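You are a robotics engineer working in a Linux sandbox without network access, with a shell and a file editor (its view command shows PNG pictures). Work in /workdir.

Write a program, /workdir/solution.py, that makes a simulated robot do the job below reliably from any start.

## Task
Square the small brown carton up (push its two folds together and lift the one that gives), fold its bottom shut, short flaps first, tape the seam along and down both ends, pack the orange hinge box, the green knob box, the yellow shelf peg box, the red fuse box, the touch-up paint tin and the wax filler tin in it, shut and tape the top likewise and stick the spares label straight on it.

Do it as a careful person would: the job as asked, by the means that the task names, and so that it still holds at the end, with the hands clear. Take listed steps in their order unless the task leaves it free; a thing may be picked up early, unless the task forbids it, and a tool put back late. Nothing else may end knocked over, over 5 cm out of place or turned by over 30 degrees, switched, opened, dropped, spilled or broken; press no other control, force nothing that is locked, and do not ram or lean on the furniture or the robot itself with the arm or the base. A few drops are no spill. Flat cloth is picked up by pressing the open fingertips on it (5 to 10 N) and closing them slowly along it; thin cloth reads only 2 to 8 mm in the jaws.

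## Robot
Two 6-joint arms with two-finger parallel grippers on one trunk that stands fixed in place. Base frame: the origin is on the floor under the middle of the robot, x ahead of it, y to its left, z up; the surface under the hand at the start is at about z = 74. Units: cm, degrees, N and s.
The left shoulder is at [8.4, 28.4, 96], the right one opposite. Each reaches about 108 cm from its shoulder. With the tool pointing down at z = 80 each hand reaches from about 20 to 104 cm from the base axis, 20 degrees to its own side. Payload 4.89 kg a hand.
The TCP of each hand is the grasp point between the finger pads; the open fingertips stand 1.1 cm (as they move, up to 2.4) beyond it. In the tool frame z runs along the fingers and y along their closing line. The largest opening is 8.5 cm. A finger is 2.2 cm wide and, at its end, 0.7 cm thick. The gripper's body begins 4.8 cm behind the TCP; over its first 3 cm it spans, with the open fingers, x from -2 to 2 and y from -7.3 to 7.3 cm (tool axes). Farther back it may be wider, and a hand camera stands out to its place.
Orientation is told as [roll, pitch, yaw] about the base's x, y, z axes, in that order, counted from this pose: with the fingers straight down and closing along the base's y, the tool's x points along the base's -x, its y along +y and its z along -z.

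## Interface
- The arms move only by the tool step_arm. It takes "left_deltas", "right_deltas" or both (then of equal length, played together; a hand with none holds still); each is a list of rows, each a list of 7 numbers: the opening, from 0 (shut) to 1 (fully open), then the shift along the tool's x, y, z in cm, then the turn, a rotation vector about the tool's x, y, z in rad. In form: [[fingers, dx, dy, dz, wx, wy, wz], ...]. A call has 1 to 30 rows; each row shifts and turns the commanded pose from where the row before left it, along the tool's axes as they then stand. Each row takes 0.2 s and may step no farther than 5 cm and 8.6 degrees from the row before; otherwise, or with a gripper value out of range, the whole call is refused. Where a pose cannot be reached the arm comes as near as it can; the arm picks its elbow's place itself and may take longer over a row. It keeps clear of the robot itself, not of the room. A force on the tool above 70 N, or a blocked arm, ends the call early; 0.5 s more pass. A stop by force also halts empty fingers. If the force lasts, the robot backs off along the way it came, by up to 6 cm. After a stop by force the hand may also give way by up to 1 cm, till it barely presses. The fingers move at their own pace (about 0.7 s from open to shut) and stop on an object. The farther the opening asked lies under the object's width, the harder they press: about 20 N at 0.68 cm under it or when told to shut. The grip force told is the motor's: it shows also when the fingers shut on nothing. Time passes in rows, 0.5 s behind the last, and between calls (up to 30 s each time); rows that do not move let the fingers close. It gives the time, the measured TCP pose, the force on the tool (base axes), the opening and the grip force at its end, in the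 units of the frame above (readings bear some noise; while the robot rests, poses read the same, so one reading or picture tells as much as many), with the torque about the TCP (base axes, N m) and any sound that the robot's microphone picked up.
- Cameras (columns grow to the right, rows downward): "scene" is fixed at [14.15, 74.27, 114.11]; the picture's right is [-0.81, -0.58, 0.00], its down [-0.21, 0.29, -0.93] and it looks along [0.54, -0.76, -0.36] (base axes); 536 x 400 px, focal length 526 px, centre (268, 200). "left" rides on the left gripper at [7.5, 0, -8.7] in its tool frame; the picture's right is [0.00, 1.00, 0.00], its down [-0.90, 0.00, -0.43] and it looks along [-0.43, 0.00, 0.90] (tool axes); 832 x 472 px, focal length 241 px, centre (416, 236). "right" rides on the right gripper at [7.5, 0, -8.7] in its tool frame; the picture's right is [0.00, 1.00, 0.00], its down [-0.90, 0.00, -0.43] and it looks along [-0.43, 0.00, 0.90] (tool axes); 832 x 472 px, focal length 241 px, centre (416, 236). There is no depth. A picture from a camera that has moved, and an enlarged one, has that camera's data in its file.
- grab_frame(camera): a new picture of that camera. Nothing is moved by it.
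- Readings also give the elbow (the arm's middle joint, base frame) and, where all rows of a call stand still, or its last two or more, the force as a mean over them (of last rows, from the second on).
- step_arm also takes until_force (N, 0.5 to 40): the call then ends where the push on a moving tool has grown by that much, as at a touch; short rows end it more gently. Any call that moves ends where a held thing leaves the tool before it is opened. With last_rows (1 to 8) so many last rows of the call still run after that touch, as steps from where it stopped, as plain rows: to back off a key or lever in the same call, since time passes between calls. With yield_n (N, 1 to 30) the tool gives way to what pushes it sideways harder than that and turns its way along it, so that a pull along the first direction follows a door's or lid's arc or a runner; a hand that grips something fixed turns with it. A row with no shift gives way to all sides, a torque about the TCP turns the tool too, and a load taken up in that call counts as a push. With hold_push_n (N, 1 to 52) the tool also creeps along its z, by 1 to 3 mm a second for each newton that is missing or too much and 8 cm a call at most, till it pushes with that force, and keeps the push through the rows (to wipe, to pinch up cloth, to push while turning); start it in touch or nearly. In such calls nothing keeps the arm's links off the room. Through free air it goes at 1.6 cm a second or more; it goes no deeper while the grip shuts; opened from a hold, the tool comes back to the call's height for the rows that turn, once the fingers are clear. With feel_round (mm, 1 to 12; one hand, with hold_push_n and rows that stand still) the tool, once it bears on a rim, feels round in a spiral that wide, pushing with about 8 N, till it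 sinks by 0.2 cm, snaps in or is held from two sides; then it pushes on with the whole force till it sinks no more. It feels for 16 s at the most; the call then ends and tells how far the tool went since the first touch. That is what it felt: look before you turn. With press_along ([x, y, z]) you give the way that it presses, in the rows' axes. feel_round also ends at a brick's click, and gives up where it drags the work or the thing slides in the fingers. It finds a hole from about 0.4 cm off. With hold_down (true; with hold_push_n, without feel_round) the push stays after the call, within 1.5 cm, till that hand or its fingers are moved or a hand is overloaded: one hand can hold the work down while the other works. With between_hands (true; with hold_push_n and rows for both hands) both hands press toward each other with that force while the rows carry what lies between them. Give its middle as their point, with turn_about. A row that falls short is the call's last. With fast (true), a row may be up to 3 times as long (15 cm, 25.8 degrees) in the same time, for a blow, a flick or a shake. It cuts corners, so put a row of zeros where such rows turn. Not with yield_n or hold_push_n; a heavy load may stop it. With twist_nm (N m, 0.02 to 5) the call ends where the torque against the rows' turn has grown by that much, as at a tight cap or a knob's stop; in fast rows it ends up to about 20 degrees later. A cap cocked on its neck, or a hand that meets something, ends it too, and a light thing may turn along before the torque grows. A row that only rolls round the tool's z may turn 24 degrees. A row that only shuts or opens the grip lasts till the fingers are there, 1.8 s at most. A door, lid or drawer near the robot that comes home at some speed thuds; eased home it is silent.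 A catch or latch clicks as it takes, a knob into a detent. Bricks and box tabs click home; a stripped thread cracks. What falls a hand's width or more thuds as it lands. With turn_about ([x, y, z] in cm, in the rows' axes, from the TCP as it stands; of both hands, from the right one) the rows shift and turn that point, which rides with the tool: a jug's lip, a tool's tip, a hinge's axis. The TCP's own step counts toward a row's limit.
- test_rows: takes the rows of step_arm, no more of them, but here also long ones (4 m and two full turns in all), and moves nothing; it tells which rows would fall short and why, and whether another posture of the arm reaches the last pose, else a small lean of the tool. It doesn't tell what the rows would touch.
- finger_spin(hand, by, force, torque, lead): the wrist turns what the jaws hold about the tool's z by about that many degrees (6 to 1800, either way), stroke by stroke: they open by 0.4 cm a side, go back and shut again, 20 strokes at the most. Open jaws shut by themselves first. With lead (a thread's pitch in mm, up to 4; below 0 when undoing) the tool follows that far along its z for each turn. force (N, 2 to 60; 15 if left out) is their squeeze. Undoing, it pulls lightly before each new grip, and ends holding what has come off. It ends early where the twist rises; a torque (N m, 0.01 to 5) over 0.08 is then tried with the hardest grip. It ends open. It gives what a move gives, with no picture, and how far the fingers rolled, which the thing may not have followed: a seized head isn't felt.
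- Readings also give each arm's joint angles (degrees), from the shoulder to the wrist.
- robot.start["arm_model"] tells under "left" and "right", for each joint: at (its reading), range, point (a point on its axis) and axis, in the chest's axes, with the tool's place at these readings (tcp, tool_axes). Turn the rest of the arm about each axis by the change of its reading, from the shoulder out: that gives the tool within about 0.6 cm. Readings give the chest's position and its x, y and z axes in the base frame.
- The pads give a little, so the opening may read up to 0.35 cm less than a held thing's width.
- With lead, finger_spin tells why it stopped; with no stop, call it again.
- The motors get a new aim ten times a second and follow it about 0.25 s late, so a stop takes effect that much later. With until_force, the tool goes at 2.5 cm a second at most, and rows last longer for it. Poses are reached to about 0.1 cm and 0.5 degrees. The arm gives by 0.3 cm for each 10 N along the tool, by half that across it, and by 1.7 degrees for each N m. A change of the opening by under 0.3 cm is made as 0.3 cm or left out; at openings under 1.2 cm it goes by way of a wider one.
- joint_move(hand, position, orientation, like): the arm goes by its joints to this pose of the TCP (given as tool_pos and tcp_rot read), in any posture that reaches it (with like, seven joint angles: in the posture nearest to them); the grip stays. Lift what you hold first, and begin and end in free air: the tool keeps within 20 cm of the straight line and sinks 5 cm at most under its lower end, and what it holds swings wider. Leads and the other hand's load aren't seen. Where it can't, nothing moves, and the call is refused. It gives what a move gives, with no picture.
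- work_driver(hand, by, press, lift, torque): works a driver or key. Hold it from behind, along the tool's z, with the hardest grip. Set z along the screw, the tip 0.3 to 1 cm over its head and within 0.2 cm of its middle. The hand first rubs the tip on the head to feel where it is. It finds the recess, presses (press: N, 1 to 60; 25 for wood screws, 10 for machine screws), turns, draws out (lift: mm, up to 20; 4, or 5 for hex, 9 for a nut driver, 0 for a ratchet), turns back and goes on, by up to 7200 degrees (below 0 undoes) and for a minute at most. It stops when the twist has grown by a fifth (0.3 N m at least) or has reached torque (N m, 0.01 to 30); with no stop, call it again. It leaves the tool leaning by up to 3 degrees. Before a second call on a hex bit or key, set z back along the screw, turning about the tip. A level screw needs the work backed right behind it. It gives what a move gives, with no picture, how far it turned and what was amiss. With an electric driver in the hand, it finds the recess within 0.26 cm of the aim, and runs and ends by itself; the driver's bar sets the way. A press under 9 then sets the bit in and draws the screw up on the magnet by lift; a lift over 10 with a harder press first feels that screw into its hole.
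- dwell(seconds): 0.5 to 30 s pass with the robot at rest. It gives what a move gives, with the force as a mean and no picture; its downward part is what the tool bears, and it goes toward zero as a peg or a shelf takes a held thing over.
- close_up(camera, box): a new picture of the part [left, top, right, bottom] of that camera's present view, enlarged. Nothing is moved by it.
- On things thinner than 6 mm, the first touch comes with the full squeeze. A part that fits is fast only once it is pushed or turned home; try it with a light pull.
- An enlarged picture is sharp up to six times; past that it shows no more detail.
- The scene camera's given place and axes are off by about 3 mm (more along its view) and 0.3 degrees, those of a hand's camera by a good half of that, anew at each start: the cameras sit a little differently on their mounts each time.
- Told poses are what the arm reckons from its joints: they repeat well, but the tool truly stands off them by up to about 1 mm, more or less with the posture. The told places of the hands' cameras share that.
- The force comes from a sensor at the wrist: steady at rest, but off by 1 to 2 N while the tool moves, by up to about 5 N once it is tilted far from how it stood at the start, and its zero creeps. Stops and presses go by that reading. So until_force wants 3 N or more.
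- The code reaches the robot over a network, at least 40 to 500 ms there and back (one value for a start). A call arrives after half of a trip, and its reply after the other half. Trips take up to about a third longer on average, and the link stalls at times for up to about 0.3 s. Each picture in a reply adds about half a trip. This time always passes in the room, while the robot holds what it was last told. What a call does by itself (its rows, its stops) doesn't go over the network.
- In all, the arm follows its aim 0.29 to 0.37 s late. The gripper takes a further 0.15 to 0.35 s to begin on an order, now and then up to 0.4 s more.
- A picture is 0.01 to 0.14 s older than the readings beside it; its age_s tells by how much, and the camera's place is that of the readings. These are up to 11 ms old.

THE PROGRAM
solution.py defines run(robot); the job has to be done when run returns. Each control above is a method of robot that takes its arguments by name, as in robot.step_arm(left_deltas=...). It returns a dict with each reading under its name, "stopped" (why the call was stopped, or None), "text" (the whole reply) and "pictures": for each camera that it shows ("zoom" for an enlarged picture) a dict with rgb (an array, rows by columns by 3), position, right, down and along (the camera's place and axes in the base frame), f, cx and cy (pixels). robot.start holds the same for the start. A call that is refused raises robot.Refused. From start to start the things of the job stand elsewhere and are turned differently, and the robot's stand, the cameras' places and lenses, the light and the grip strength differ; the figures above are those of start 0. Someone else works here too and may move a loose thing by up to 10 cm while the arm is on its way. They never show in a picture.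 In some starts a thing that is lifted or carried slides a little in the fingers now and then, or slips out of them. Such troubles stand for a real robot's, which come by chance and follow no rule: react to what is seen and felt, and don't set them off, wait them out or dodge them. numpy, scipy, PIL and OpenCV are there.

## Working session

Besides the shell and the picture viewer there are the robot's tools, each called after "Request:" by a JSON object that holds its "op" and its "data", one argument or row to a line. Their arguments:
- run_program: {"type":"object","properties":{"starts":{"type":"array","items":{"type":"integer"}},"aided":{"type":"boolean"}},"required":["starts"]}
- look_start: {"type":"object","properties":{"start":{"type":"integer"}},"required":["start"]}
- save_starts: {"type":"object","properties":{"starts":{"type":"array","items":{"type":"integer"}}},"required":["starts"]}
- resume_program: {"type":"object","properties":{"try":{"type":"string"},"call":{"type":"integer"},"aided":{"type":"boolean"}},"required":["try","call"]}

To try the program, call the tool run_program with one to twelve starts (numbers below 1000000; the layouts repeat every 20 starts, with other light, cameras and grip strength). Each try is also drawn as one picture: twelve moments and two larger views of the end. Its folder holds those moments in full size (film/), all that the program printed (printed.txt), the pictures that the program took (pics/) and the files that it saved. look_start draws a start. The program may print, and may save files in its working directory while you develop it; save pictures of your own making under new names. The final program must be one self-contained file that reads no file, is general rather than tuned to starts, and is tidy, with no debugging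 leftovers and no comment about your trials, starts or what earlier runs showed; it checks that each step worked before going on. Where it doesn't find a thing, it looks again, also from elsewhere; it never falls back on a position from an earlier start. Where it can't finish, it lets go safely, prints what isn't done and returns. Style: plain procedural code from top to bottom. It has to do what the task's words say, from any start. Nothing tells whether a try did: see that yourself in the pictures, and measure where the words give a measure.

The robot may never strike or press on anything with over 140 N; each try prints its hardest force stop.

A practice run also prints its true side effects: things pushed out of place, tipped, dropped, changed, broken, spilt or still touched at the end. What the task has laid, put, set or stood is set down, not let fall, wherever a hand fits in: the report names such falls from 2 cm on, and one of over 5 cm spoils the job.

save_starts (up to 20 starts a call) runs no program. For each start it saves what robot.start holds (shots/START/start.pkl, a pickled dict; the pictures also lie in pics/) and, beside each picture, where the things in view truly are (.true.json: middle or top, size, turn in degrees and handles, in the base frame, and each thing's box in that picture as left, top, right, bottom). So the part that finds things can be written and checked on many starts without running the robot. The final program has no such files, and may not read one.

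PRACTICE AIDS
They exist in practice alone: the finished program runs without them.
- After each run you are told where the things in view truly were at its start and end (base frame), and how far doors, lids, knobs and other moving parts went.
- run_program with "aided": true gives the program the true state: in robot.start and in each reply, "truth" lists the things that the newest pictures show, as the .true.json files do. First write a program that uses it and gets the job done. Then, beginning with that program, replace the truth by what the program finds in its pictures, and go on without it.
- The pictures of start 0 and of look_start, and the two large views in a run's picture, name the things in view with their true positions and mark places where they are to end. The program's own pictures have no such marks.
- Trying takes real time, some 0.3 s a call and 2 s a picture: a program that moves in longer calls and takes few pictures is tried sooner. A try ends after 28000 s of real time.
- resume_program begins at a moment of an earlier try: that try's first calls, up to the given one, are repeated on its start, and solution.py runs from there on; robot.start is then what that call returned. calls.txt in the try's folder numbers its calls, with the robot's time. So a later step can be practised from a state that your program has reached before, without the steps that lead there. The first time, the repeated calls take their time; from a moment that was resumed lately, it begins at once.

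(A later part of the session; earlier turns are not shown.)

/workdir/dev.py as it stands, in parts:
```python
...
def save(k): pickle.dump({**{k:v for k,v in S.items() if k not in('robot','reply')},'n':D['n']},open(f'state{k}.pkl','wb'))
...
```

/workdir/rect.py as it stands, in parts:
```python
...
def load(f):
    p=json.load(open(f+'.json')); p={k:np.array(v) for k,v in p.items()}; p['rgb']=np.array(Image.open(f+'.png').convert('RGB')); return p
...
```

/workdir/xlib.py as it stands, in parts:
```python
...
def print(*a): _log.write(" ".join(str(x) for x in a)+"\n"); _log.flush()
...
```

```bash
cd /workdir && cat src/c_square.py src/f_label.py
```

```text
# ---------------------------------------------------------------- the table

def paint(corners, place, margin=0.0):
    """A plan of the footprint of a convex thing."""
    layer = np.zeros((len(PLAN_X), len(PLAN_Y)), np.uint8)
    cv2.fillConvexPoly(layer, cv2.convexHull(np.int32(np.round(cells(world(place, corners))))), 1)
    return (cv2.distanceTransform(1 - layer, cv2.DIST_L2, 5) * GRID <= margin).astype(np.float32)


def room_at(points):
    """How far these points are from anything on the table but the carton."""
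    return sample(S["room"], cells(points)[None] + 0.5)[0]


OVERVIEWS = ((0, 0, 0), (4, -12, -6), (-8, 8, 0))


def overview(shift):
    """A picture of the table from high above with each hand."""
    raise_hands(112)
    set_opening(left=8.5, right=8.5)
    R = rot(Y, -8) @ DOWN
    travel(left=(vec(62, 30, 124) + shift, R), right=(vec(62, -18, 124) + shift, R))
    return [photo(hand) for hand in HANDS]


def survey():
    """Finds the flat carton, the gun, the label, the table's edge and the free room."""
    for shift in OVERVIEWS:
        left, right = overview(shift)
        S["flat"], (S["gun"], _) = see_flat([left, right]), see_gun(right)
        if S["flat"] is not None and S["gun"] is not None:
            S["label"] = see_label(right, where=(PLAN_Y < S["gun"][1] + 4) * around(S["gun"], 45))
            if S["label"] is not None:
                break
    else:
        raise Failed("the carton, the tape gun or the label was not found")
    S["gun home"], S["gun in place"] = S["gun"], True
    bare = np.maximum(*(plan(picture, 1 - not_table(picture), 0) for picture in (left, right)))
    S["edge"] = PLAN_X[np.argmax(bare[:, (PLAN_Y > -40) & (PLAN_Y < 50)].mean(1) > 0.3)]
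    free = (mean_near(bare, 0.5) > 0.45) | (paint(FLAT, S["flat"], 0.9) > 0) | (PLAN_X < S["edge"] + 1)[:, None]
    free = cv2.morphologyEx(np.uint8(free), cv2.MORPH_CLOSE, np.ones((5, 5), np.uint8))
    S["room"] = cv2.distanceTransform(free, cv2.DIST_L2, 5) * GRID
    large = cv2.morphologyEx(1 - free, cv2.MORPH_OPEN, cv2.getStructuringElement(cv2.MORPH_ELLIPSE, (53, 53)))
    seen = sum(plan(picture, picture["free"], 0) for picture in (left, right)) > 0
    S["backdrop"] = cv2.distanceTransform(1 - large * seen, cv2.DIST_L2, 5) * GRID


def work_place():
    """Where the standing carton can be turned round freely, well in from the edge and within reach of both hands."""
    x, y = np.meshgrid(PLAN_X, PLAN_Y, indexing="ij")
    cost = (np.hypot(x - min(S["edge"] + 20, 74), 0.7 * (y - max(S["label"][1] + 38, S["gun"][1] + 23, 3)))
            + 6 * np.maximum(15 - S["room"], 0) + 6 * np.maximum(S["edge"] + 10 - x, 0))
    return np.r_[peak(-cost)[1], 0]


# ---------------------------------------------------------------- squaring up

TIP_EDGE = vec(-1.1, 0, 2.2)           # the inner edge of the half-open fingertips, in the tool frame
FOLD = 17.75
FINGER_ROOM = np.vstack([block(np.arange(-3.5, 3.6), (FOLD + 1.5, FOLD + 3, FOLD + 4.3), (0,)),
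                         block(np.arange(-5, 5.1), (-FOLD - 1.5, -FOLD - 3.6), (0,))])
FLAT_RIM = np.vstack([block((-12.45, 12.45), np.linspace(-FOLD, FOLD, 19), (0,)),
                      block(np.linspace(-12.45, 12.45, 13), (-FOLD, FOLD), (0,))])


def look_at_flat():
    """Measures the flat carton afresh from just above its folds."""
    raise_hands(100)
    set_opening(left=4.25, right=4.25)
    poses = {hand: leaned_in(hand, (world(S["flat"], (0, 13 * side, 27)), leaning(rot(Z, S["flat"][2]) @ Y * side, 8)))
             for hand, side in SIDE.items()}
    travel(**poses)
    place = see_flat([photo(hand) for hand in HANDS])
    if place is None or np.linalg.norm(place[:2] - S["flat"][:2]) > 2:
        survey()
        return False
    S["flat"] = place
    return True


def roomier_place():
    """The nearest place to which the flat carton can slide so that there is room at both folds."""
    flat = S["flat"]
    start = min(room_at(world(flat, FLAT_RIM)).min(), 0.8)

    def cost(change):
        way = min(room_at(world(flat + change * k, FLAT_RIM)).min() for k in (0.5, 1))
        fingers = room_at(world(flat + change, FINGER_ROOM))
        return (np.hypot(*change[:2]) + 0.2 * abs(change[2]) + 0.3 * max(abs(flat[2] + change[2]) - 20, 0)
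                + 15 * max(start - way, 0) + 12 * max(0.5 - fingers.min(), 0) + 30 * (fingers < 0.1).mean()
                + 5 * max(S["edge"] + 9 - flat[0] - change[0], 0))

    changes = block(np.arange(-8, 4.1), np.arange(-5, 5.1, 0.5), flat[2] * vec(0, -0.25, -0.5, -1))
    return flat + min(changes, key=cost)


def slide_flat(goal):
    """Presses on the flat carton with both hands and draws it along."""
    def poses(place, height):
        along = rot(Z, place[2]) @ Y
        return {hand: (world(place, (0, 11 * side, height + 2.2)), leaning(along * side, 0)) for hand, side in SIDE.items()}

    flat = S["flat"]
    travel(**poses(flat, 2.5))
    tare(*HANDS)
    go(**poses(flat, 0.45), speed=0.5)
    path = [poses(flat + (goal - flat) * k, 0.45) for k in np.linspace(0, 1, 13)[1:]]
    play_both(path)
    travel(**poses(goal, 4), speed=1)
    S["flat"] = goal


def play_both(path, **options):
    return play(**{hand: [poses[hand] for poses in path] for hand in HANDS}, **options)


def squaring_poses(angle, raised, press, floor):
    """Fingertips on the two folds of the carton, opened by `angle`, its left side raised by `raised`."""
    place = S["flat"]
    along = rot(Z, place[2]) @ Y
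    hinge = world(place, (0, -3.25, CARDBOARD + floor))
    lean = np.interp(angle, (20, 90), (5, 25))
    left, right = leaning(along, lean), leaning(-along, 5)
    left_tip = (hinge + 21 * (along * cos(raised) + Z * sin(raised)) + left[:, 2] * 1.2
                + along * (CARDBOARD * sin(min(angle, 90)) - press))
    left_tip -= left[:, 2] * min(left_tip[2] - TABLE - floor - 0.1, 0) / left[2, 2]
    left_tip[2] = max(left_tip[2], TABLE + floor + 0.1 + 2.2 * sin(lean))
    right_tip = (hinge + 14.5 * (Z * sin(angle - raised) - along * cos(angle - raised)) + along * press
                 + right[:, 2] * np.interp(angle, (2, 8, 40, 90), (0, 0.2, 0.4, 0.5)))
    return dict(left=(left_tip - left @ TIP_EDGE, left), right=(right_tip - right @ TIP_EDGE, right))


def push_folds():
    """Pushes the folds together, lifts the right one and bends the creases well past square, so that they stay."""
    beside = squaring_poses(2, 0, -0.9, 0)
    travel(**{hand: moved(pose, Z * 7) for hand, pose in beside.items()})
    if go(**{hand: moved(pose, Z * 0.6) for hand, pose in beside.items()}, until_force=6):
        return
    go(left=moved(beside["left"], -Z * 0.8), speed=0.15, until_force=4)
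    floor = float(np.clip(measured("left")[0][2] - beside["left"][0][2] + 0.1, -0.3, 0.3))
    travel(**squaring_poses(2, 0, -0.9, floor))
    tare(*HANDS)
    go(**squaring_poses(2, 0, 0.9, floor), speed=0.3)
    if squeeze(rot(Z, S["flat"][2]) @ Y) < 8:
        return
    opening = np.r_[np.arange(2.5, 8, 0.5), np.arange(8, 20, 1.5), np.arange(20, 135.1, 2.5)]
    play_both([squaring_poses(a, np.interp(a, (45, 90, 120, 150), (0, 20, 40, 62)),
                              np.interp(a, (6, 20, 50), (0.9, 0.15, 0)), floor) for a in opening])
    back = [squaring_poses(a, np.interp(a, (95, 135), (0, 51)), 0, floor) for a in np.linspace(135, 92, 18)[1:]]
    if play_both(back):
        travel(**back[-1], speed=1.5)


def squeeze(axis):
    """How hard the hands press toward each other; the axis points to the left hand."""
    return (force("left") - force("right")) @ axis / 2


def square_up():
    for attempt in range(7):
        if not look_at_flat():
            continue
        goal = roomier_place()
        if np.abs(goal - S["flat"]).max() > 0.7 and attempt < 3:
            slide_flat(goal)
            continue
        push_folds()
        along = rot(Z, S["flat"][2]) @ Y
        travel(left=moved(S["left"], along + Z * 3), right=moved(S["right"], Z * 3 - along * 2), speed=0.6)
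        S["carton"] = np.r_[world(S["flat"], (0, 6.5, 0))[:2], S["flat"][2]]
        if look_at_carton([lying(WALL / 2 + FLAP, skew) for skew in (0, 1.5, 3, 5)], needed=False):
            S["work"] = work_place()
            return
    raise Failed("the carton would not square up")


# ---------------------------------------------------------------- handling the squared carton

def watch_pose(hand, top, shift=0.0):
    out = Y * SIDE[hand]
    return leaned_in(hand, (vec(*S["carton"][:2], TABLE + top + 19 + shift) + out * (14 + shift), leaning(out, 18)))


def look_at_carton(shapes, hands=HANDS, needed=True, shift=0):
    """Measures the carton's place afresh. Returns the pictures that showed it."""
    top = max(shape[:, 2].max() for shape in shapes)
    raise_hands(TABLE + top + 6, hands)
    for farther in (0, 5):
        travel(**{hand: watch_pose(hand, min(top, 21), shift + farther) for hand in hands})
        pictures = [photo(hand) for hand in hands]
        place = see_carton(pictures, shapes, S["carton"])
        if place is not None:
            S["carton"] = place
            return pictures
    if needed:
        raise Failed("the carton does not stand as it should")
    return None


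def carry(goal, heights, grab, roll=0, across=False):
    """Holds the carton between both hands and sets it down at another place.

    `heights` are those of its middle before and after, `grab` is where the fingertips press, from its middle.
    With roll=1 it turns a quarter round its long axis, its near side up. `across` takes it by its long walls."""
    start = S["carton"]
    heading = wrap(start[2] + 90 * across, 180)
    axis, half = rot(Z, heading) @ Y, WIDE if across else LONG
    change = goal - start

    def poses(k, lift, gap):
        turn = rot(Z, change[2] * k) @ rot(axis, 90 * roll * k)
        middle = world(start + change * k, (0, 0, lift))
        up, result = turn @ rot(axis, -60 * roll) @ Z, {}
        for hand, side in SIDE.items():
            out = turn @ axis * side
            away = max(0, side * axis[0], side * (rot(Z, change[2]) @ axis)[0])
            spot = middle + turn @ rot(Z, heading) @ grab + out * (half + gap)
            R = leaning(out, 30 if roll else 22 - 20 * away, up)
            R = leaned_in(hand, (spot - R @ TIP_EDGE, R))[1]
            result[hand] = spot - R @ TIP_EDGE, R
        return result

    set_opening(left=4.6, right=4.6)
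    travel(**poses(0, heights[0] + 11, 3))
    if go(**poses(0, heights[0], 3), until_force=6):
        return False
    tare(*HANDS)
    gap = -0.35
    go(**poses(0, heights[0], gap), speed=0.5)
    if squeeze(axis) < 3:
        travel(**poses(0, heights[0], 3))
        return False
    gap -= np.clip((11 - squeeze(axis)) / 30, -0.2, 0.2)
    path = [poses(0, heights[0] + lift, gap) for lift in (0, 0.4, 0.8)]
    for k in np.linspace(0, 1, 19)[1:]:
        lift = (heights[0] * cos(90 * k) + heights[1] * sin(90 * k) + 1.5) if roll else heights[0] + 0.8
        path.append(poses(k, lift, gap))
    play_both(path)
    go(**poses(1, heights[1] - 0.1, gap), speed=0.4)
    travel(**poses(1, heights[1], 2), speed=0.6)
    travel(**poses(1, heights[1] + 11, 3))
    S["carton"] = np.r_[goal[:2], wrap(goal[2], 180)]
    return True


def quarter_turn(shapes, heights, grab):
    """Rolls the carton onto its next side, at the work place."""
    for attempt in range(3):
        if carry(S["work"], heights, grab, roll=1):
            return
        look_at_carton(shapes)
    raise Failed("the carton could not be turned")


OPEN_MIDDLE = WALL / 2 + FLAP          # height of the middle when the carton stands on its open flaps
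SHUT_MIDDLE = WALL / 2 + CARDBOARD


def stand_bottom_up():
    quarter_turn([lying(OPEN_MIDDLE, skew) for skew in (0, 1.5, 3, 5)], (WIDE, OPEN_MIDDLE), vec(0, 0, 2))
    S["middle"] = OPEN_MIDDLE


def turn_upright():
    quarter_turn([standing()], (OPEN_MIDDLE, WIDE), vec(-1, 0, 1))
    shapes = [lying(SHUT_MIDDLE)]
    look_at_carton(shapes)
    quarter_turn(shapes, (WIDE, SHUT_MIDDLE), vec(-2, 0, 1))
    S["middle"] = SHUT_MIDDLE


def astray():
    return np.linalg.norm(S["carton"][:2] - S["work"][:2]) > 4 or abs(S["carton"][2]) > 9


def swing(angle, across=False):
    """Turns the standing carton about the vertical and brings it back to the work place."""
    for attempt in range(3):
        goal = np.r_[S["work"][:2], S["carton"][2] + wrap(angle - S["carton"][2], 180)]
        if carry(goal, (S["middle"],) * 2, vec(0, 0, 2.2), across=across):
            return
        look_at_carton([standing()])
    raise Failed("the carton could not be turned round")



# ---------------------------------------------------------------- the label

PINCH = 1.4                            # how far the fingertips reach over the label's free end
LAY_PITCH = 42
LAY_DROOP = LAY_PITCH + 8              # the label's slope as it hangs from the fingers
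LABEL_ACROSS = -3.5                    # its place on the near long flap


def pinch_pose(tip, heading, pitch):
    """The fingers one above the other, pointing along a heading and down by `pitch`, their shut tips at that point."""
    R = rot(Z, heading) @ rot(Y, pitch - 90) @ DOWN @ rot(Z, 90)
    return tip - R[:, 2] * 2.35, R


def pinch_label():
    """Takes the label by the end that stands off the dispenser and peels it upward."""
    raise_hands(TABLE + 26, ["right"])
    set_opening(right=8.5)
    for height in (14, 22, 30):
        travel(right=(world(S["label"], (0, 0, DISPENSER + height)), rot(Z, S["label"][2]) @ rot(Y, -15) @ DOWN))
        place = see_label(photo("right"), where=around(S["label"], 14))
        if place is not None:
            break
    else:
        raise Failed("the label was not found")
    moved_by = np.linalg.norm(place[:2] - S["label"][:2])
    S["label"] = place
    if moved_by > 3:
        return False
    ahead = rot(Z, place[2]) @ X
    pose = pinch_pose(world(place, (PINCH - LABEL[0] / 2, 0, DISPENSER + 0.3)), place[2], 30)
    set_opening(right=2.6)
    travel(right=moved(pose, Z * 9 - ahead * 4))
    travel(right=moved(pose, -ahead * 4))
    if go(right=pose, speed=0.8, until_force=4):
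        travel(right=moved(pose, -ahead * 5))
        return False
    grip("right", 0)
    travel(right=moved(pose, Z * 4), speed=0.5)
    travel(right=moved(pose, Z * 18), speed=2)
    return True


def hand_over_label(along, up, lean=35):
    """The left fingertips over the label's place."""
    R = leaning(rot(Z, S["carton"][2]) @ Y, lean)
    return world(S["carton"], (LABEL_ACROSS, along, shut_top() + up + 1.1 * sin(lean))) - R[:, 2] * 2.35, R


def hang_label():
    """Holds the label square over its place, its far end 4 cm up. Returns that pose, or None if no label is held."""
    heading = S["carton"][2] + 90
    axes = rot(Z, heading) @ rot(Y, LAY_DROOP)
    far_end = world(S["carton"], (LABEL_ACROSS, LABEL[0] / 2, shut_top() + 4))
    middle = far_end - axes[:, 0] * LABEL[0] / 2
    pose = pinch_pose(far_end - axes[:, 0] * (LABEL[0] - PINCH), heading, LAY_PITCH)
    set_opening(left=8.5)
    travel(left=hand_over_label(13, 15), right=moved(pose, Z * 3), speed=2.5, turn=6)
    for attempt in range(3):
        travel(right=pose, speed=1)
        S["reply"] = S["robot"].dwell(seconds=0.6)
        picture = photo("left", middle + block((-8, 8), (-8, 8), (0,)) @ axes.T)
        picture.update({key: axes.T @ picture[key] for key in ("right", "down", "along")},
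                       position=axes.T @ (picture["position"] - middle) + Z * TABLE)
        off, share = fit([(picture, white(picture), label_paper(0))], (0, 0, 0), (2.0, 1.2, 0.6, 0.4))
        if share < 0.35:
            return None
        turn = rot(axes[:, 2], -off[2])
        pose = middle + turn @ (pose[0] - middle - axes[:, :2] @ off[:2]), turn @ pose[1]
        if np.hypot(*off[:2]) < 0.6 and abs(off[2]) < 3:
            break
    return pose


def press_label(along):
    """The left fingertips come down on the label and stay there."""
    travel(left=hand_over_label(along, 1.2))
    go(left=hand_over_label(along, -0.8), speed=0.25, until_force=3)
    go(left=moved(S["left"], -Z * 0.35), speed=0.3)


def stick_label():
    for attempt in range(5):
        look_at_carton([standing()])
        hanging = hang_label() if pinch_label() else None
        if hanging is not None:
            break
    else:
        raise Failed("the label could not be picked up")
    along, length = rot(Z, S["carton"][2]) @ Y, LABEL[0] - PINCH
    arc = [moved(hanging, along * length * (cos(LAY_DROOP) - cos(a)) + Z * (length * (sin(a) - sin(LAY_DROOP)) - 4))
           for a in np.linspace(LAY_DROOP, 9, 14)]
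    travel(right=arc[0], speed=0.8)
    set_opening(left=0)
    play(right=arc)
    travel(left=hand_over_label(6, 4))
    press_label(3.6)
    travel(left=hand_over_label(3.6, 1.2))
    press_label(1.5)
    grip("right", 1.7)
    go(right=moved(arc[-1], -along * 3.5), speed=0.3)
    travel(right=moved(arc[-1], Z * 10 - along * 14), speed=2)
    travel(left=hand_over_label(1.5, 1.2))
    for opening in (0, 3.6):
        set_opening(left=opening)
        for spot in (4.2, 2.5, 0.8, -0.9, -2.6, -4.2):
            press_label(spot)
            travel(left=hand_over_label(spot, 1.2))
    set_opening(left=8.5, right=8.5)
    goal = np.r_[world(S["carton"], (LABEL_ACROSS, 0, 0))[:2], S["carton"][2] + 90]
    for picture in look_at_carton([standing()]):
        place = see_label(picture, shut_top(), goal[2] + np.arange(-28, 29, 7), around(goal, 8))
        if place is not None and np.linalg.norm(place[:2] - goal[:2]) < 2.5 and abs(wrap(place[2] - S["carton"][2] - 90)) < 5:
            return
    raise Failed("the label does not lie straight on the carton")
```

```bash
cd /workdir && cat dev.py hooks.py ed.py off.py sumlog.sh mont.py; cat tmp_exp.py | head -40
```

```text
# ======== DEV ========
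import pickle,base64,time,traceback,zlib
from PIL import Image
np.set_printoptions(precision=2,suppress=True,linewidth=200)
_log=open('log.txt','w'); D={'n':0,'truth':{},'t0':time.time(),'q':{}}
def L(*a): _log.write(' '.join(str(x) for x in a)+'\n'); _log.flush()
def fm(v,n=1): return 'None' if v is None else ','.join(f'{x:.{n}f}' for x in v)
LIMS=np.array([[-170,170],[-95,112],[-999,999],[2,164],[-66,273],[-170,170],[-175,175]])
class Spy:
    def __init__(s,r): s.r=r; s.start=r.start; s.Refused=r.Refused; s.note(r.start)
    def note(s,r):
        for t in r.get('truth') or []:
            n=t['name'].replace('small brown carton','c'); o=D['truth'].get(n)
            if o and (n in ITEMS or n in('blue tape gun','label dispenser','carton leaflet')) and abs(t['centre'][2]-o['centre'][2])<.3 and np.linalg.norm(np.subtract(t['centre'],o['centre']))>1 and t['centre'][2]<(90 if 'leaf' in n else 78) and ('carton' not in S or np.linalg.norm(np.subtract(t['centre'][:2],S['carton'][:2]))>12): L('   #%d MOVED'%D['n'],n,o['centre'],t['centre'])
        for t in r.get('truth') or []: D['truth'][t['name'].replace('small brown carton','c')]=t
        D['fresh']=[t['name'].replace('small brown carton','c') for t in r.get('truth') or []] or D.get('fresh',[])
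        for h in HANDS:
            q=r.get(h+'_joint angles')
            if q:
                m=np.minimum(q-LIMS[:,0],LIMS[:,1]-q); m[5]=min(m[5],abs(q[5])); j=m.argmin()
                if m[j]<D['q'].get(h,(99,))[0]: D['q'][h]=(round(float(m[j])),f'j{j}',D['n'])
    def __getattr__(s,k):
        def f(**kw):
            r=getattr(s.r,k)(**kw); D['n']+=1; s.note(r)
            if r.get('stopped') and (VERB or not('until_force' in kw and 'changed' in r['stopped'] or 'left the tool' in r['stopped'])): L('   #%d stop:'%D['n'],r['stopped'][:60])
            if 'left the tool' in (r.get('stopped') or '') and any(S['load',h] and h+' hand' in r['stopped'] for h in HANDS): L('   #%d SLIP'%D['n'],*[fm(r[h+'_tool_pos'])+' w %.2f F %.0f'%(r[h+'_width'],r[h+'_gripper_force']) for h in HANDS if S['load',h]])
            if 'left_width' in r: D['w']={h:r[h+'_width'] for h in HANDS}
            t=r.get('text','')
            for line in t.split('\n'):
                if line.lower().startswith('sound') or 'thud' in line: L('   #%d'%D['n'],line[:90])
            if k=='step_arm' and not r.get('stopped'):
                for h in HANDS:
                    if h+'_deltas' in kw:
                        e=np.linalg.norm(np.array(r[h+'_tool_pos'])-S[h][0]); F=np.linalg.norm(r[h+'_force'])
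                        if e>.6+F*.035 or F>30: L('   #%d %s off %.2f F %s'%(D['n'],h,e,fm(r[h+'_force'])))
            return r
        return f
def flaps(): return ' '.join(f"{''.join(w[0] for w in n.split()[1:])}={t['now']:.0f}" for n,t in D['truth'].items() if 'now' in t and n in D['fresh'])
def true_carton():
    t=D['truth'].get('c')
    return '' if t is None else f"true c {fm(t['centre'])} y{t['yaw']} t{t['tilt']} "+flaps()
def trace(name,show):
    f=globals()[name]
    def g(*a,**k):
        r=f(*a,**k)
        try: L('  #%d'%D['n'],name,show(r,*a,**k))
        except Exception as e: L('trace',name,repr(e))
        return r
    globals()[name]=g
def snap(n,at=None,half=16):
    rb=S['robot']; p=D.get('scene') or rb.grab_frame(camera='scene')['pictures']['scene']; D['scene']=p
    if at is None: at=world(S['carton'],(0,0,10))
    u=project(p,at); w=half*p['f']/np.linalg.norm(at-p['position'])
    r=rb.close_up(camera='scene',box=[int(x) for x in(max(0,u[0]-w*1.34),max(0,u[1]-w),min(536,u[0]+w*1.34),min(400,u[1]+w))])
    if n: Image.fromarray(r['pictures']['zoom']['rgb']).save(f"s{D['n']:04d}{n}.png")
_run=run
def save(k): pickle.dump({**{k:v for k,v in S.items() if k not in('robot','reply')},'n':D['n']},open(f'state{k}.pkl','wb'))
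def mark(t):
    L(f"== {t} (call {D['n']}, clock {S['reply']['clock']:.0f}, real {time.time()-D['t0']:.0f})",D['q'] if any(v[0]<10 for v in D['q'].values()) else ''); D['q']={}
def run(robot):
    b=begin
    def begin_(r):
        b(r)
        if STATE:
            st=min(pickle.loads(zlib.decompress(base64.b64decode(STATE))),key=lambda s:sum(np.linalg.norm(s.get(h,S[h])[0]-S[h][0]) for h in HANDS)); D['n']=st.pop('n'); S.update(st)
    globals()['begin']=begin_
    hooks()
    def wrapped(i,name,step):
        def f():
            if i not in D: save(i)
            D[i]=1; mark(f'{i} {name}')
            try: step()
            except Exception as e:
                L('FAILED #%d'%D['n'],repr(e) if isinstance(e,Failed) else traceback.format_exc()[-900:]); save('F%d'%D['n']); raise
            if i==LAST: save(i+1)
        return f
    STEPS[:]=[(n,wrapped(i,n,s),t) for i,(n,s,t) in enumerate(STEPS) if FIRST<=i<=LAST]
    _run(Spy(robot)); mark('end')
def hooks():
    def titem(n):
        t=D['truth'].get(n); return '' if not t else f"true {fm(t['centre'])} y{t['yaw']:.0f} t{t['tilt']:.0f}"
    def inside():
        c=D['truth'].get('c'); out=[]
        for n in ITEMS:
            t=D['truth'].get(n)
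            if t and n in D['fresh']:
                l=(np.array(t['centre'])-world(S['carton'],(0,0,0)))@rot(Z,S['carton'][2])
                if abs(l[0])<9 and abs(l[1])<12: out.append(f"{n[:3]} {fm(l)} y{t['yaw']:.0f} t{t['tilt']:.0f}")
        return ' | '.join(out)
    D['inside']=inside
    def err(r,n):
        t=D['truth'].get(n)
        return 'None' if r is None else fm(r) if not t else 'err '+fm(r-vec(*t['centre'][:2],r[2]-wrap(r[2]-t['yaw'],180)*(not ITEMS[n][1])),2)
    trace('see_item',lambda r,p,n,*a,**k:n[:3]+' '+err(r,n))
    trace('take_item',lambda r,n:f"{n[:3]} span {S['load','left']['span']} w {width('left'):.2f} o {S['opening','left']:.2f} F {grip_force('left'):.0f} suits {r}")
    trace('lower',lambda r,*p:'%.2f F %s'%(r,fm(force('left'))))
    trace('put_in',lambda r:(str(photo('left') and inside()) if len(S['packed'])==5 or VERB else ''))
    trace('see_flat',lambda r,*a:fm(r,2))
    trace('see_gun',lambda r,*a:fm(r[0],1)+f" {r[1]}"+' true '+' '.join(str(D['truth'].get('blue tape gun',{}).get(k)) for k in('handles','yaw','tilt')))
    trace('see_label',lambda r,*a,**k:fm(r,2)+' true '+str({k:D['truth'].get('spares label',{}).get(k) for k in('centre','yaw')}))
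    trace('see_carton',lambda r,*a:fm(r,2)+(' CMOVED' if r is not None and np.linalg.norm(r[:2]-a[2][:2])>1.5 else '')+' '+true_carton())
    trace('roomier_place',lambda r:fm(r-S['flat'])+' edge %.1f'%S['edge'])
    trace('work_place',lambda r:fm(r)+' room %.1f'%room_at(r[None])[0])
    if VERB: trace('squeeze',lambda r,a:'%.1f'%r)
    trace('carry',lambda r,*a,**k:str(r))
    if VERB:
        g=globals()['play']
        def play_(left=None,right=None,**k):
            r=g(left,right,**k); F={h:force(h) for h in HANDS}
            if max(np.linalg.norm(f) for f in F.values())>3 and S.get('loud',1): L('    #%d'%D['n'],*[f"{h[0]} {fm(measured(h)[0]) if p is not None else ''} F {fm(F[h])}" for h,p in zip(HANDS,(left,right)) if p is not None or np.linalg.norm(F[h])>6])
            return r
        globals()['play']=play_
    trace('tape_stroke',lambda r:'roller '+fm(S['roller']-GUN_ROLLER+GUN_GRIP,2)+str(snap('tape') if VERB else ''))
    trace('fold_long_flaps',lambda r:str(r)+str(snap('long') if VERB else '')+flaps())
    trace('hold_shut',lambda r:fm(force('left'))+' z %.2f'%(S['left'][0][2]-hold_pose(0)[0][2]))
    trace('take_gun',lambda r,**k:'w %.2f F %.0f'%(width('right'),grip_force('right')))
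    trace('sight_gun',lambda r:f"{r} lean {S['gun lean']:.1f} "+str({k:D['truth'].get('blue tape gun',{}).get(k) for k in('tilt',)}))
    def tl():
        t=D['truth'].get('spares label'); return t and f"true label {fm((np.array(t['centre'])-world(S['carton'],(0,0,0)))@rot(Z,S['carton'][2]),2)} y{t['yaw']-S['carton'][2]:.1f} t{t['tilt']} z{t['foot_top_z']}"
    f0=fit
    def fit_(parts,place,*a,**k):
        r=f0(parts,place,*a,**k)
        if len(a) and a[0]==(2.0,1.2,0.6,0.4): L('  #%d hang'%D['n'],fm(r[0],2),'share %.2f'%r[1],tl())
        return r
    globals()['fit']=fit_
    trace('pinch_label',lambda r:f"{r} w {width('right')}")
    trace('stick_label',lambda r:tl())
    if VERB: trace('press_label',lambda r,a:fm(force('left'))+str(snap('lab',world(S['carton'],(-3,0,11)),9) if D.setdefault('pl',[]).append(1) or len(D['pl']) in(1,2,3) else '')+tl())
    for n in('drag_gun','tip_gun_over','hang_gun','lay_gun_down','tidy_gun'): trace(n,lambda r,*a:'w %.1f F %.0f'%(width('right'),grip_force('right')))
    trace('tape_shows',lambda r,*a:r)
def sub(f,a,b,n=1):
    s=open(f).read(); assert s.count(a)>=1,(f,a); open(f,'w').write(s.replace(a,b) if n==0 else s.replace(a,b,n))
def cut(f,a,b,new):
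    s=open(f).read(); i=s.index(a); j=len(s) if b is None else s.index(b,i); open(f,'w').write(s[:i]+new+s[j:])
A,B,C,Dd,Ee,Ff,Zz=('/workdir/src/'+x for x in('a_core.py','b_see.py','c_square.py','d_close.py','e_pack.py','f_label.py','z_run.py'))
import glob,json,sys,pickle
exec(''.join(open(f).read() for f in sorted(glob.glob('/workdir/src/*.py'))))
from PIL import Image
from rect import load
np.set_printoptions(precision=2,suppress=True,linewidth=220)
def state(run,k):
    d=glob.glob(f'/workdir/runs/{run:03d}_*')[0]; S.clear(); S.update(pickle.load(open(f'{d}/state{k}.pkl','rb'))); return d
def pic(d,name,hand=None,opening=8.5): return develop(load(f'{d}/pics/{name}'),hand or name.split('_')[1],opening)
#!/bin/bash
# sumlog.sh RUN : one short block per start
for d in /workdir/runs/$(printf %03d $1)_start*; do echo "## $(basename $d) $(grep '^== end' $d/log.txt | cut -c4-60) | $(tail -1 $d/printed.txt | cut -c1-70)"; grep -E 'FAILED|SLIP|MOVED| off |stop:|False|None |None$|thud|Error|j[0-9]' $d/log.txt | grep -v 'suits False' | awk '!(/tape_shows False/)' | cut -c1-${2:-120} | head -${3:-12}; done
import sys
from PIL import Image
def mont(files,out,cols,w=None):
    ims=[Image.open(f).convert('RGB') for f in files]
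    if w: ims=[i.resize((w,int(i.height*w/i.width)),Image.LANCZOS) for i in ims]
    W=max(i.width for i in ims);H=max(i.height for i in ims)
    M=Image.new('RGB',(W*cols,H*((len(ims)+cols-1)//cols)))
    for k,i in enumerate(ims): M.paste(i,((k%cols)*W,(k//cols)*H))
    M.save(out)
if __name__=='__main__':
    mont(sys.argv[4:],sys.argv[1],int(sys.argv[2]),int(sys.argv[3]))

def exp():
    S["carton"]=vec(70,-70,0); S["middle"]=5.4
    find_items(list(PACKING))
    g0=grasp
    def staged(hand,name,least,most):
        span=least+0.5; out=[]
        for o in (span+0.3,span-0.1,span-0.45,span-0.8,0):
            grip(hand,o); r=S['reply']; out.append('%.2f:w%.2f/F%.0f'%(o,width(hand),r['left_gripper_force']))
        S['reply']=S['robot'].dwell(seconds=2); out.append('dw w%.2f/F%.0f'%(width(hand),S['reply']['left_gripper_force']))
        L('GRIP',name[:6],*out)
        S["load", hand] = dict(name=name, least=0.5); return True
    globals()['grasp']=staged
    for name in ("red fuse box","yellow shelf peg box","green knob box","wax filler tin"):
        take_item(name)
        lower(moved(S['left'],-Z*6)); grip('left',8)
STEPS[1]=('exp',exp,1)
```

```bash
cd /workdir && cat > ends.py <<'EOF'
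"""ends.py RUN : montage of the last left/right wrist pictures (cropped) of each start"""
import sys,glob,os
from PIL import Image,ImageDraw
run=int(sys.argv[1]); ds=sorted(glob.glob(f'/workdir/runs/{run:03d}_start*'),key=lambda d:int(d.split('start')[1]))
tiles=[]
for d in ds:
    ps=sorted(glob.glob(d+'/pics/*.png'),key=lambda f:int(os.path.basename(f).split('_')[0]))
    L=[p for p in ps if 'left' in p][-1]; R=[p for p in ps if 'right' in p][-1]
    t=Image.new('RGB',(480,240))
    for k,p in enumerate((L,R)):
        t.paste(Image.open(p).convert('RGB').crop((296,60,536,300)),(240*k,0))
    ImageDraw.Draw(t).text((2,2),d.split('start')[1],fill=(255,255,0)); tiles.append(t)
M=Image.new('RGB',(1440,240*((len(tiles)+2)//3)))
for k,t in enumerate(tiles): M.paste(t,((k%3)*480,(k//3)*240))
M.save('/workdir/v/ends.png')
EOF
python3 ends.py 60
```

```text
(no output)
```

View /workdir/v/ends.png

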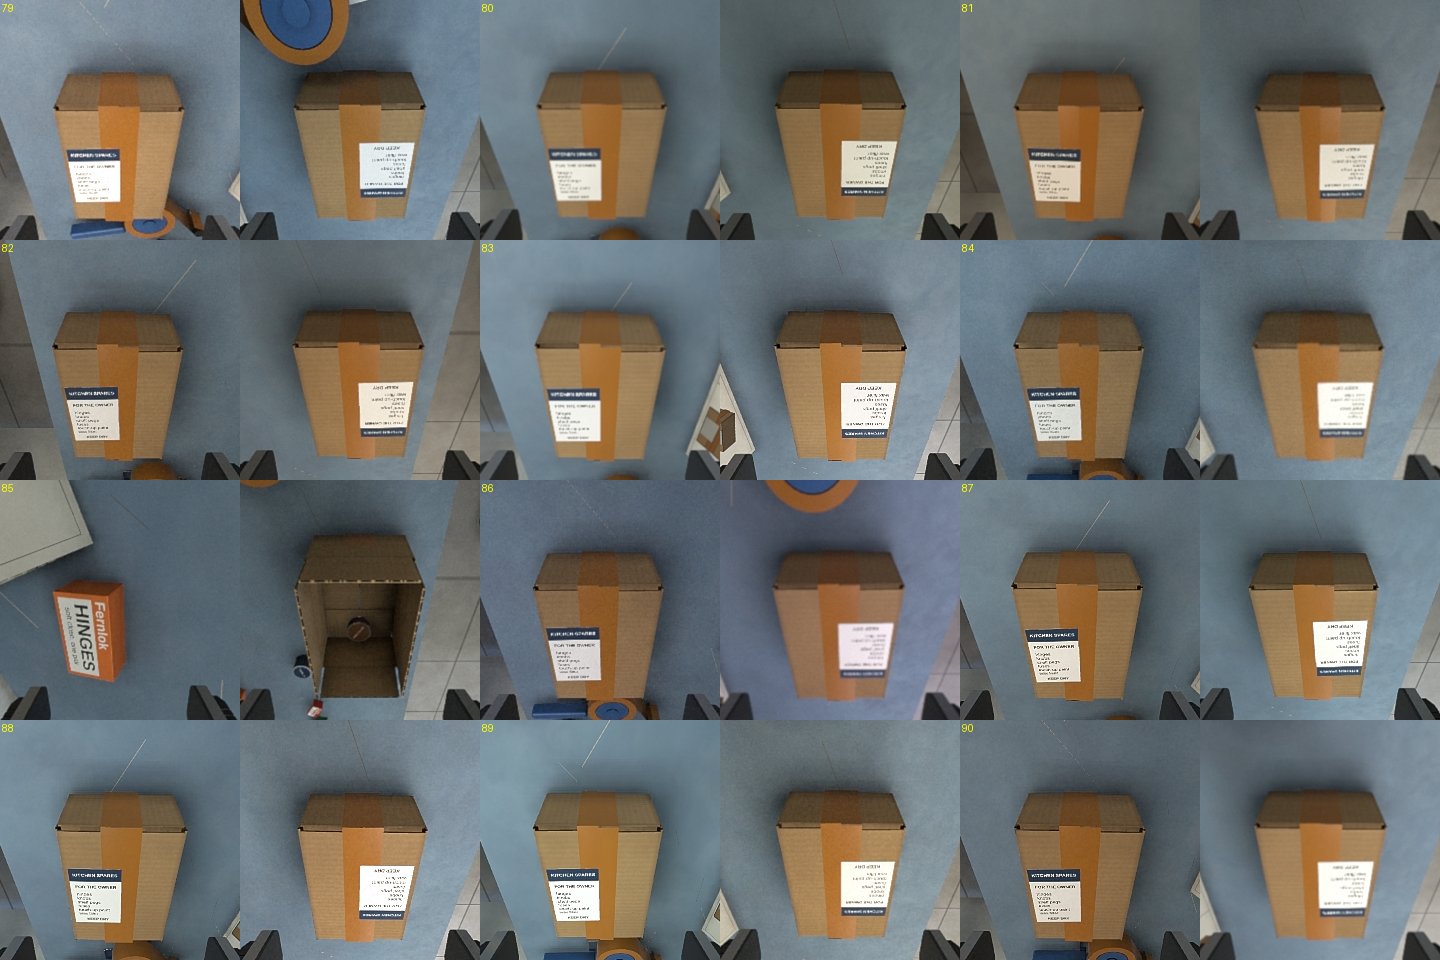

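```bash
cd /workdir && python3 - <<'EOF'
import glob,json,os
d='runs/060_start82/pics'
fs=sorted(glob.glob(d+'/*.json'),key=lambda f:int(os.path.basename(f).split('_')[0]))
for f in fs:
    j=json.load(open(f)); n=int(os.path.basename(f).split('_')[0])
    if 300<n<480: print(os.path.basename(f)[:-5],[round(x) for x in j['position']],[round(x,2) for x in j['along']],end=' | ')
EOF
echo; python3 - <<'EOF'
import glob,json,os
d='/workdir/runs/060_start90/pics'
fs=sorted(glob.glob(d+'/*.json'),key=lambda f:int(os.path.basename(f).split('_')[0]))
for f in fs:
    j=json.load(open(f)); n=int(os.path.basename(f).split('_')[0])
    if 60<n<330: print(os.path.basename(f)[:-5],[round(x) for x in j['position']],end=' | ')
EOF
```

```text
304_left [74, 27, 117] [-0.0, -0.69, -0.72] | 305_right [74, -21, 117] [0.0, 0.69, -0.72] | 308_left [61, 32, 129] [0.55, -0.0, -0.83] | 312_left [87, 40, 90] [0.77, -0.0, -0.63] | 318_right [74, -29, 125] [0.0, 0.69, -0.72] | 330_left [89, 3, 96] [0.36, 0.16, -0.92] | 340_left [89, 3, 96] [0.37, 0.16, -0.91] | 351_left [90, 3, 96] [0.38, 0.16, -0.91] | 361_left [91, 2, 96] [0.4, 0.16, -0.9] | 366_left [91, 2, 96] [0.41, 0.15, -0.9] | 376_left [91, 2, 96] [0.41, 0.15, -0.9] | 389_left [74, 27, 117] [0.0, -0.69, -0.72] | 390_right [74, -21, 117] [-0.0, 0.69, -0.72] | 393_left [61, 32, 130] [0.55, -0.01, -0.83] | 396_left [88, 9, 91] [0.71, -0.31, -0.63] | 402_right [74, -29, 125] [-0.0, 0.69, -0.72] | 413_left [83, 21, 95] [0.38, 0.21, -0.9] | 419_right [75, -29, 125] [-0.0, 0.69, -0.72] | 430_left [70, 34, 96] [0.34, 0.27, -0.9] | 436_right [74, -29, 125] [-0.0, 0.69, -0.72] | 447_left [75, 31, 95] [0.1, -0.42, -0.9] | 453_right [74, -29, 125] [-0.0, 0.69, -0.72] | 464_left [79, 35, 96] [0.43, -0.0, -0.9] | 470_right [74, -29, 125] [-0.0, 0.69, -0.72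] | 479_left [75, 27, 117] [-0.01, -0.68, -0.73] | 
076_left [65, 26, 120] | 078_right [65, -21, 120] | 081_right [48, -25, 95] | 090_left [65, 26, 120] | 094_zoom [65, 26, 120] | 154_right [48, -25, 95] | 158_left [65, 26, 120] | 159_right [65, -21, 120] | 170_left [65, 27, 117] | 171_right [65, -21, 117] | 181_left [65, 27, 117] | 182_right [65, -21, 117] | 193_left [65, 27, 120] | 194_right [65, -21, 120] | 198_right [48, -26, 95] | 205_left [65, 27, 120] | 209_zoom [65, 27, 120] | 235_right [48, -25, 95] | 239_left [65, 27, 120] | 240_right [65, -21, 120] | 243_right [48, -25, 95] | 251_left [65, 28, 120] | 254_zoom [65, 28, 120] | 304_right [48, -25, 95] | 309_left [65, 28, 120] | 310_right [65, -19, 120] | 321_left [65, 27, 114] | 322_right [65, -21, 114] | 
```

```bash
cd /workdir && python3 mont.py v/a.png 3 500 runs/060_start82/pics/{308,330,340,351,376,396}_left.png && sed -n 326,345p runs/060_start82/calls.txt | tr '\n' ';'
```

```text
326 632.1 s step_arm;327 633.8 s step_arm;328 636.3 s step_arm;329 637.4 s step_arm;330 638.9 s step_arm;331 639.2 s grab_frame;332 640.9 s step_arm;333 643.5 s step_arm;334 645.2 s step_arm;335 646.9 s step_arm;336 648.6 s step_arm;337 650.2 s step_arm;338 652.8 s step_arm;339 654.0 s step_arm;340 655.5 s step_arm;341 657.2 s step_arm;342 662.1 s step_arm;343 662.4 s grab_frame;344 663.0 s grab_frame;345 664.6 s step_arm;
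```

View /workdir/v/a.png

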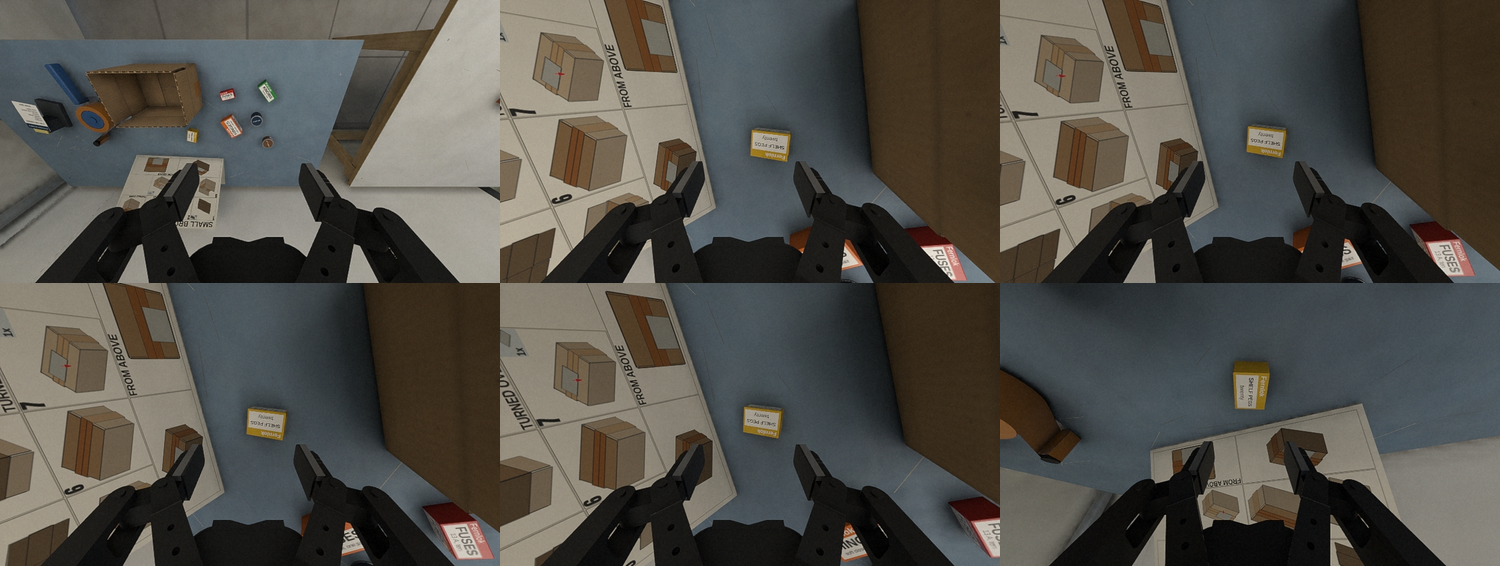

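```bash
cd /workdir && for d in runs/05[2-8]_start*; do [ -f $d/log.txt ] || continue; grep -H -A3 -E "FAILED.*(box|tin) slipped" $d/log.txt | grep -E "FAILED|see_item" | head -12 | sed 's/runs\///; s/\/log.txt//' | cut -c1-130 | grep FAILED; grep -h -B2 -E "FAILED.*(box|tin) slipped" $d/log.txt | grep SLIP | cut -c1-80; done | head -90
```

```text
053_start0:FAILED #323 Failed('the green knob box slipped out of the fingers')
   #323 SLIP stopped in row 4 (left hand): the held thing left  56.0,27.1,98.1
053_start19:FAILED #337 Failed('the yellow shelf peg box slipped out of the fingers')
053_start19:FAILED #357 Failed('the yellow shelf peg box slipped out of the fingers')
053_start19:FAILED #443 Failed('the touch-up paint tin slipped out of the fingers')
   #337 SLIP stopped in row 4 (left hand): the held thing left  81.1,32.9,82.8
   #357 SLIP stopped in row 6 (left hand): the held thing left  81.2,32.9,98.0
   #443 SLIP stopped in row 7 (left hand): the held thing left  71.4,11.8,98.0
053_start8:FAILED #297 Failed('the green knob box slipped out of the fingers')
   #297 SLIP stopped in row 12 (left hand): the held thing left 67.4,12.8,97.8
057_start67:FAILED #53 Failed('the green knob box slipped out of the fingers')
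   #52 SLIP stopped in row 4 (left hand): the held thing left  73.2,43.9,83.7
058_start69:FAILED #315 Failed('the green knob box slipped out of the fingers')
   #315 SLIP 89.0,30.5,83.9 w 3.01 F 0
058_start73:FAILED #311 Failed('the green knob box slipped out of the fingers')
058_start73:FAILED #365 Failed('the touch-up paint tin slipped out of the fingers')
   #311 SLIP 78.1,38.5,95.8 w 3.28 F 0
   #365 SLIP 65.8,32.2,97.9 w 4.33 F 0
058_start75:FAILED #241 Failed('the wax filler tin slipped out of the fingers')
   #241 SLIP 75.4,22.9,97.9 w 4.67 F 0
058_start76:FAILED #341 Failed('the green knob box slipped out of the fingers')
   #341 SLIP 79.5,35.2,97.8 w 3.26 F 0
```

```bash
cd /workdir && python3 mont.py v/a.png 3 500 runs/060_start90/pics/{198_right,205_left,209_zoom,235_right,239_left,254_zoom}.png; cat runs/060_start90/pics/209_zoom.json | head -c 600
```

```text
{"position": [64.91, 26.88, 119.97], "right": [1.0, 0.0007, -0.0041], "down": [0.0034, -0.7251, 0.6886], "along": [-0.0025, -0.6886, -0.7251], "f": 1792.7, "cx": 386.3, "cy": -350.9, "age_s": 0.033}
```

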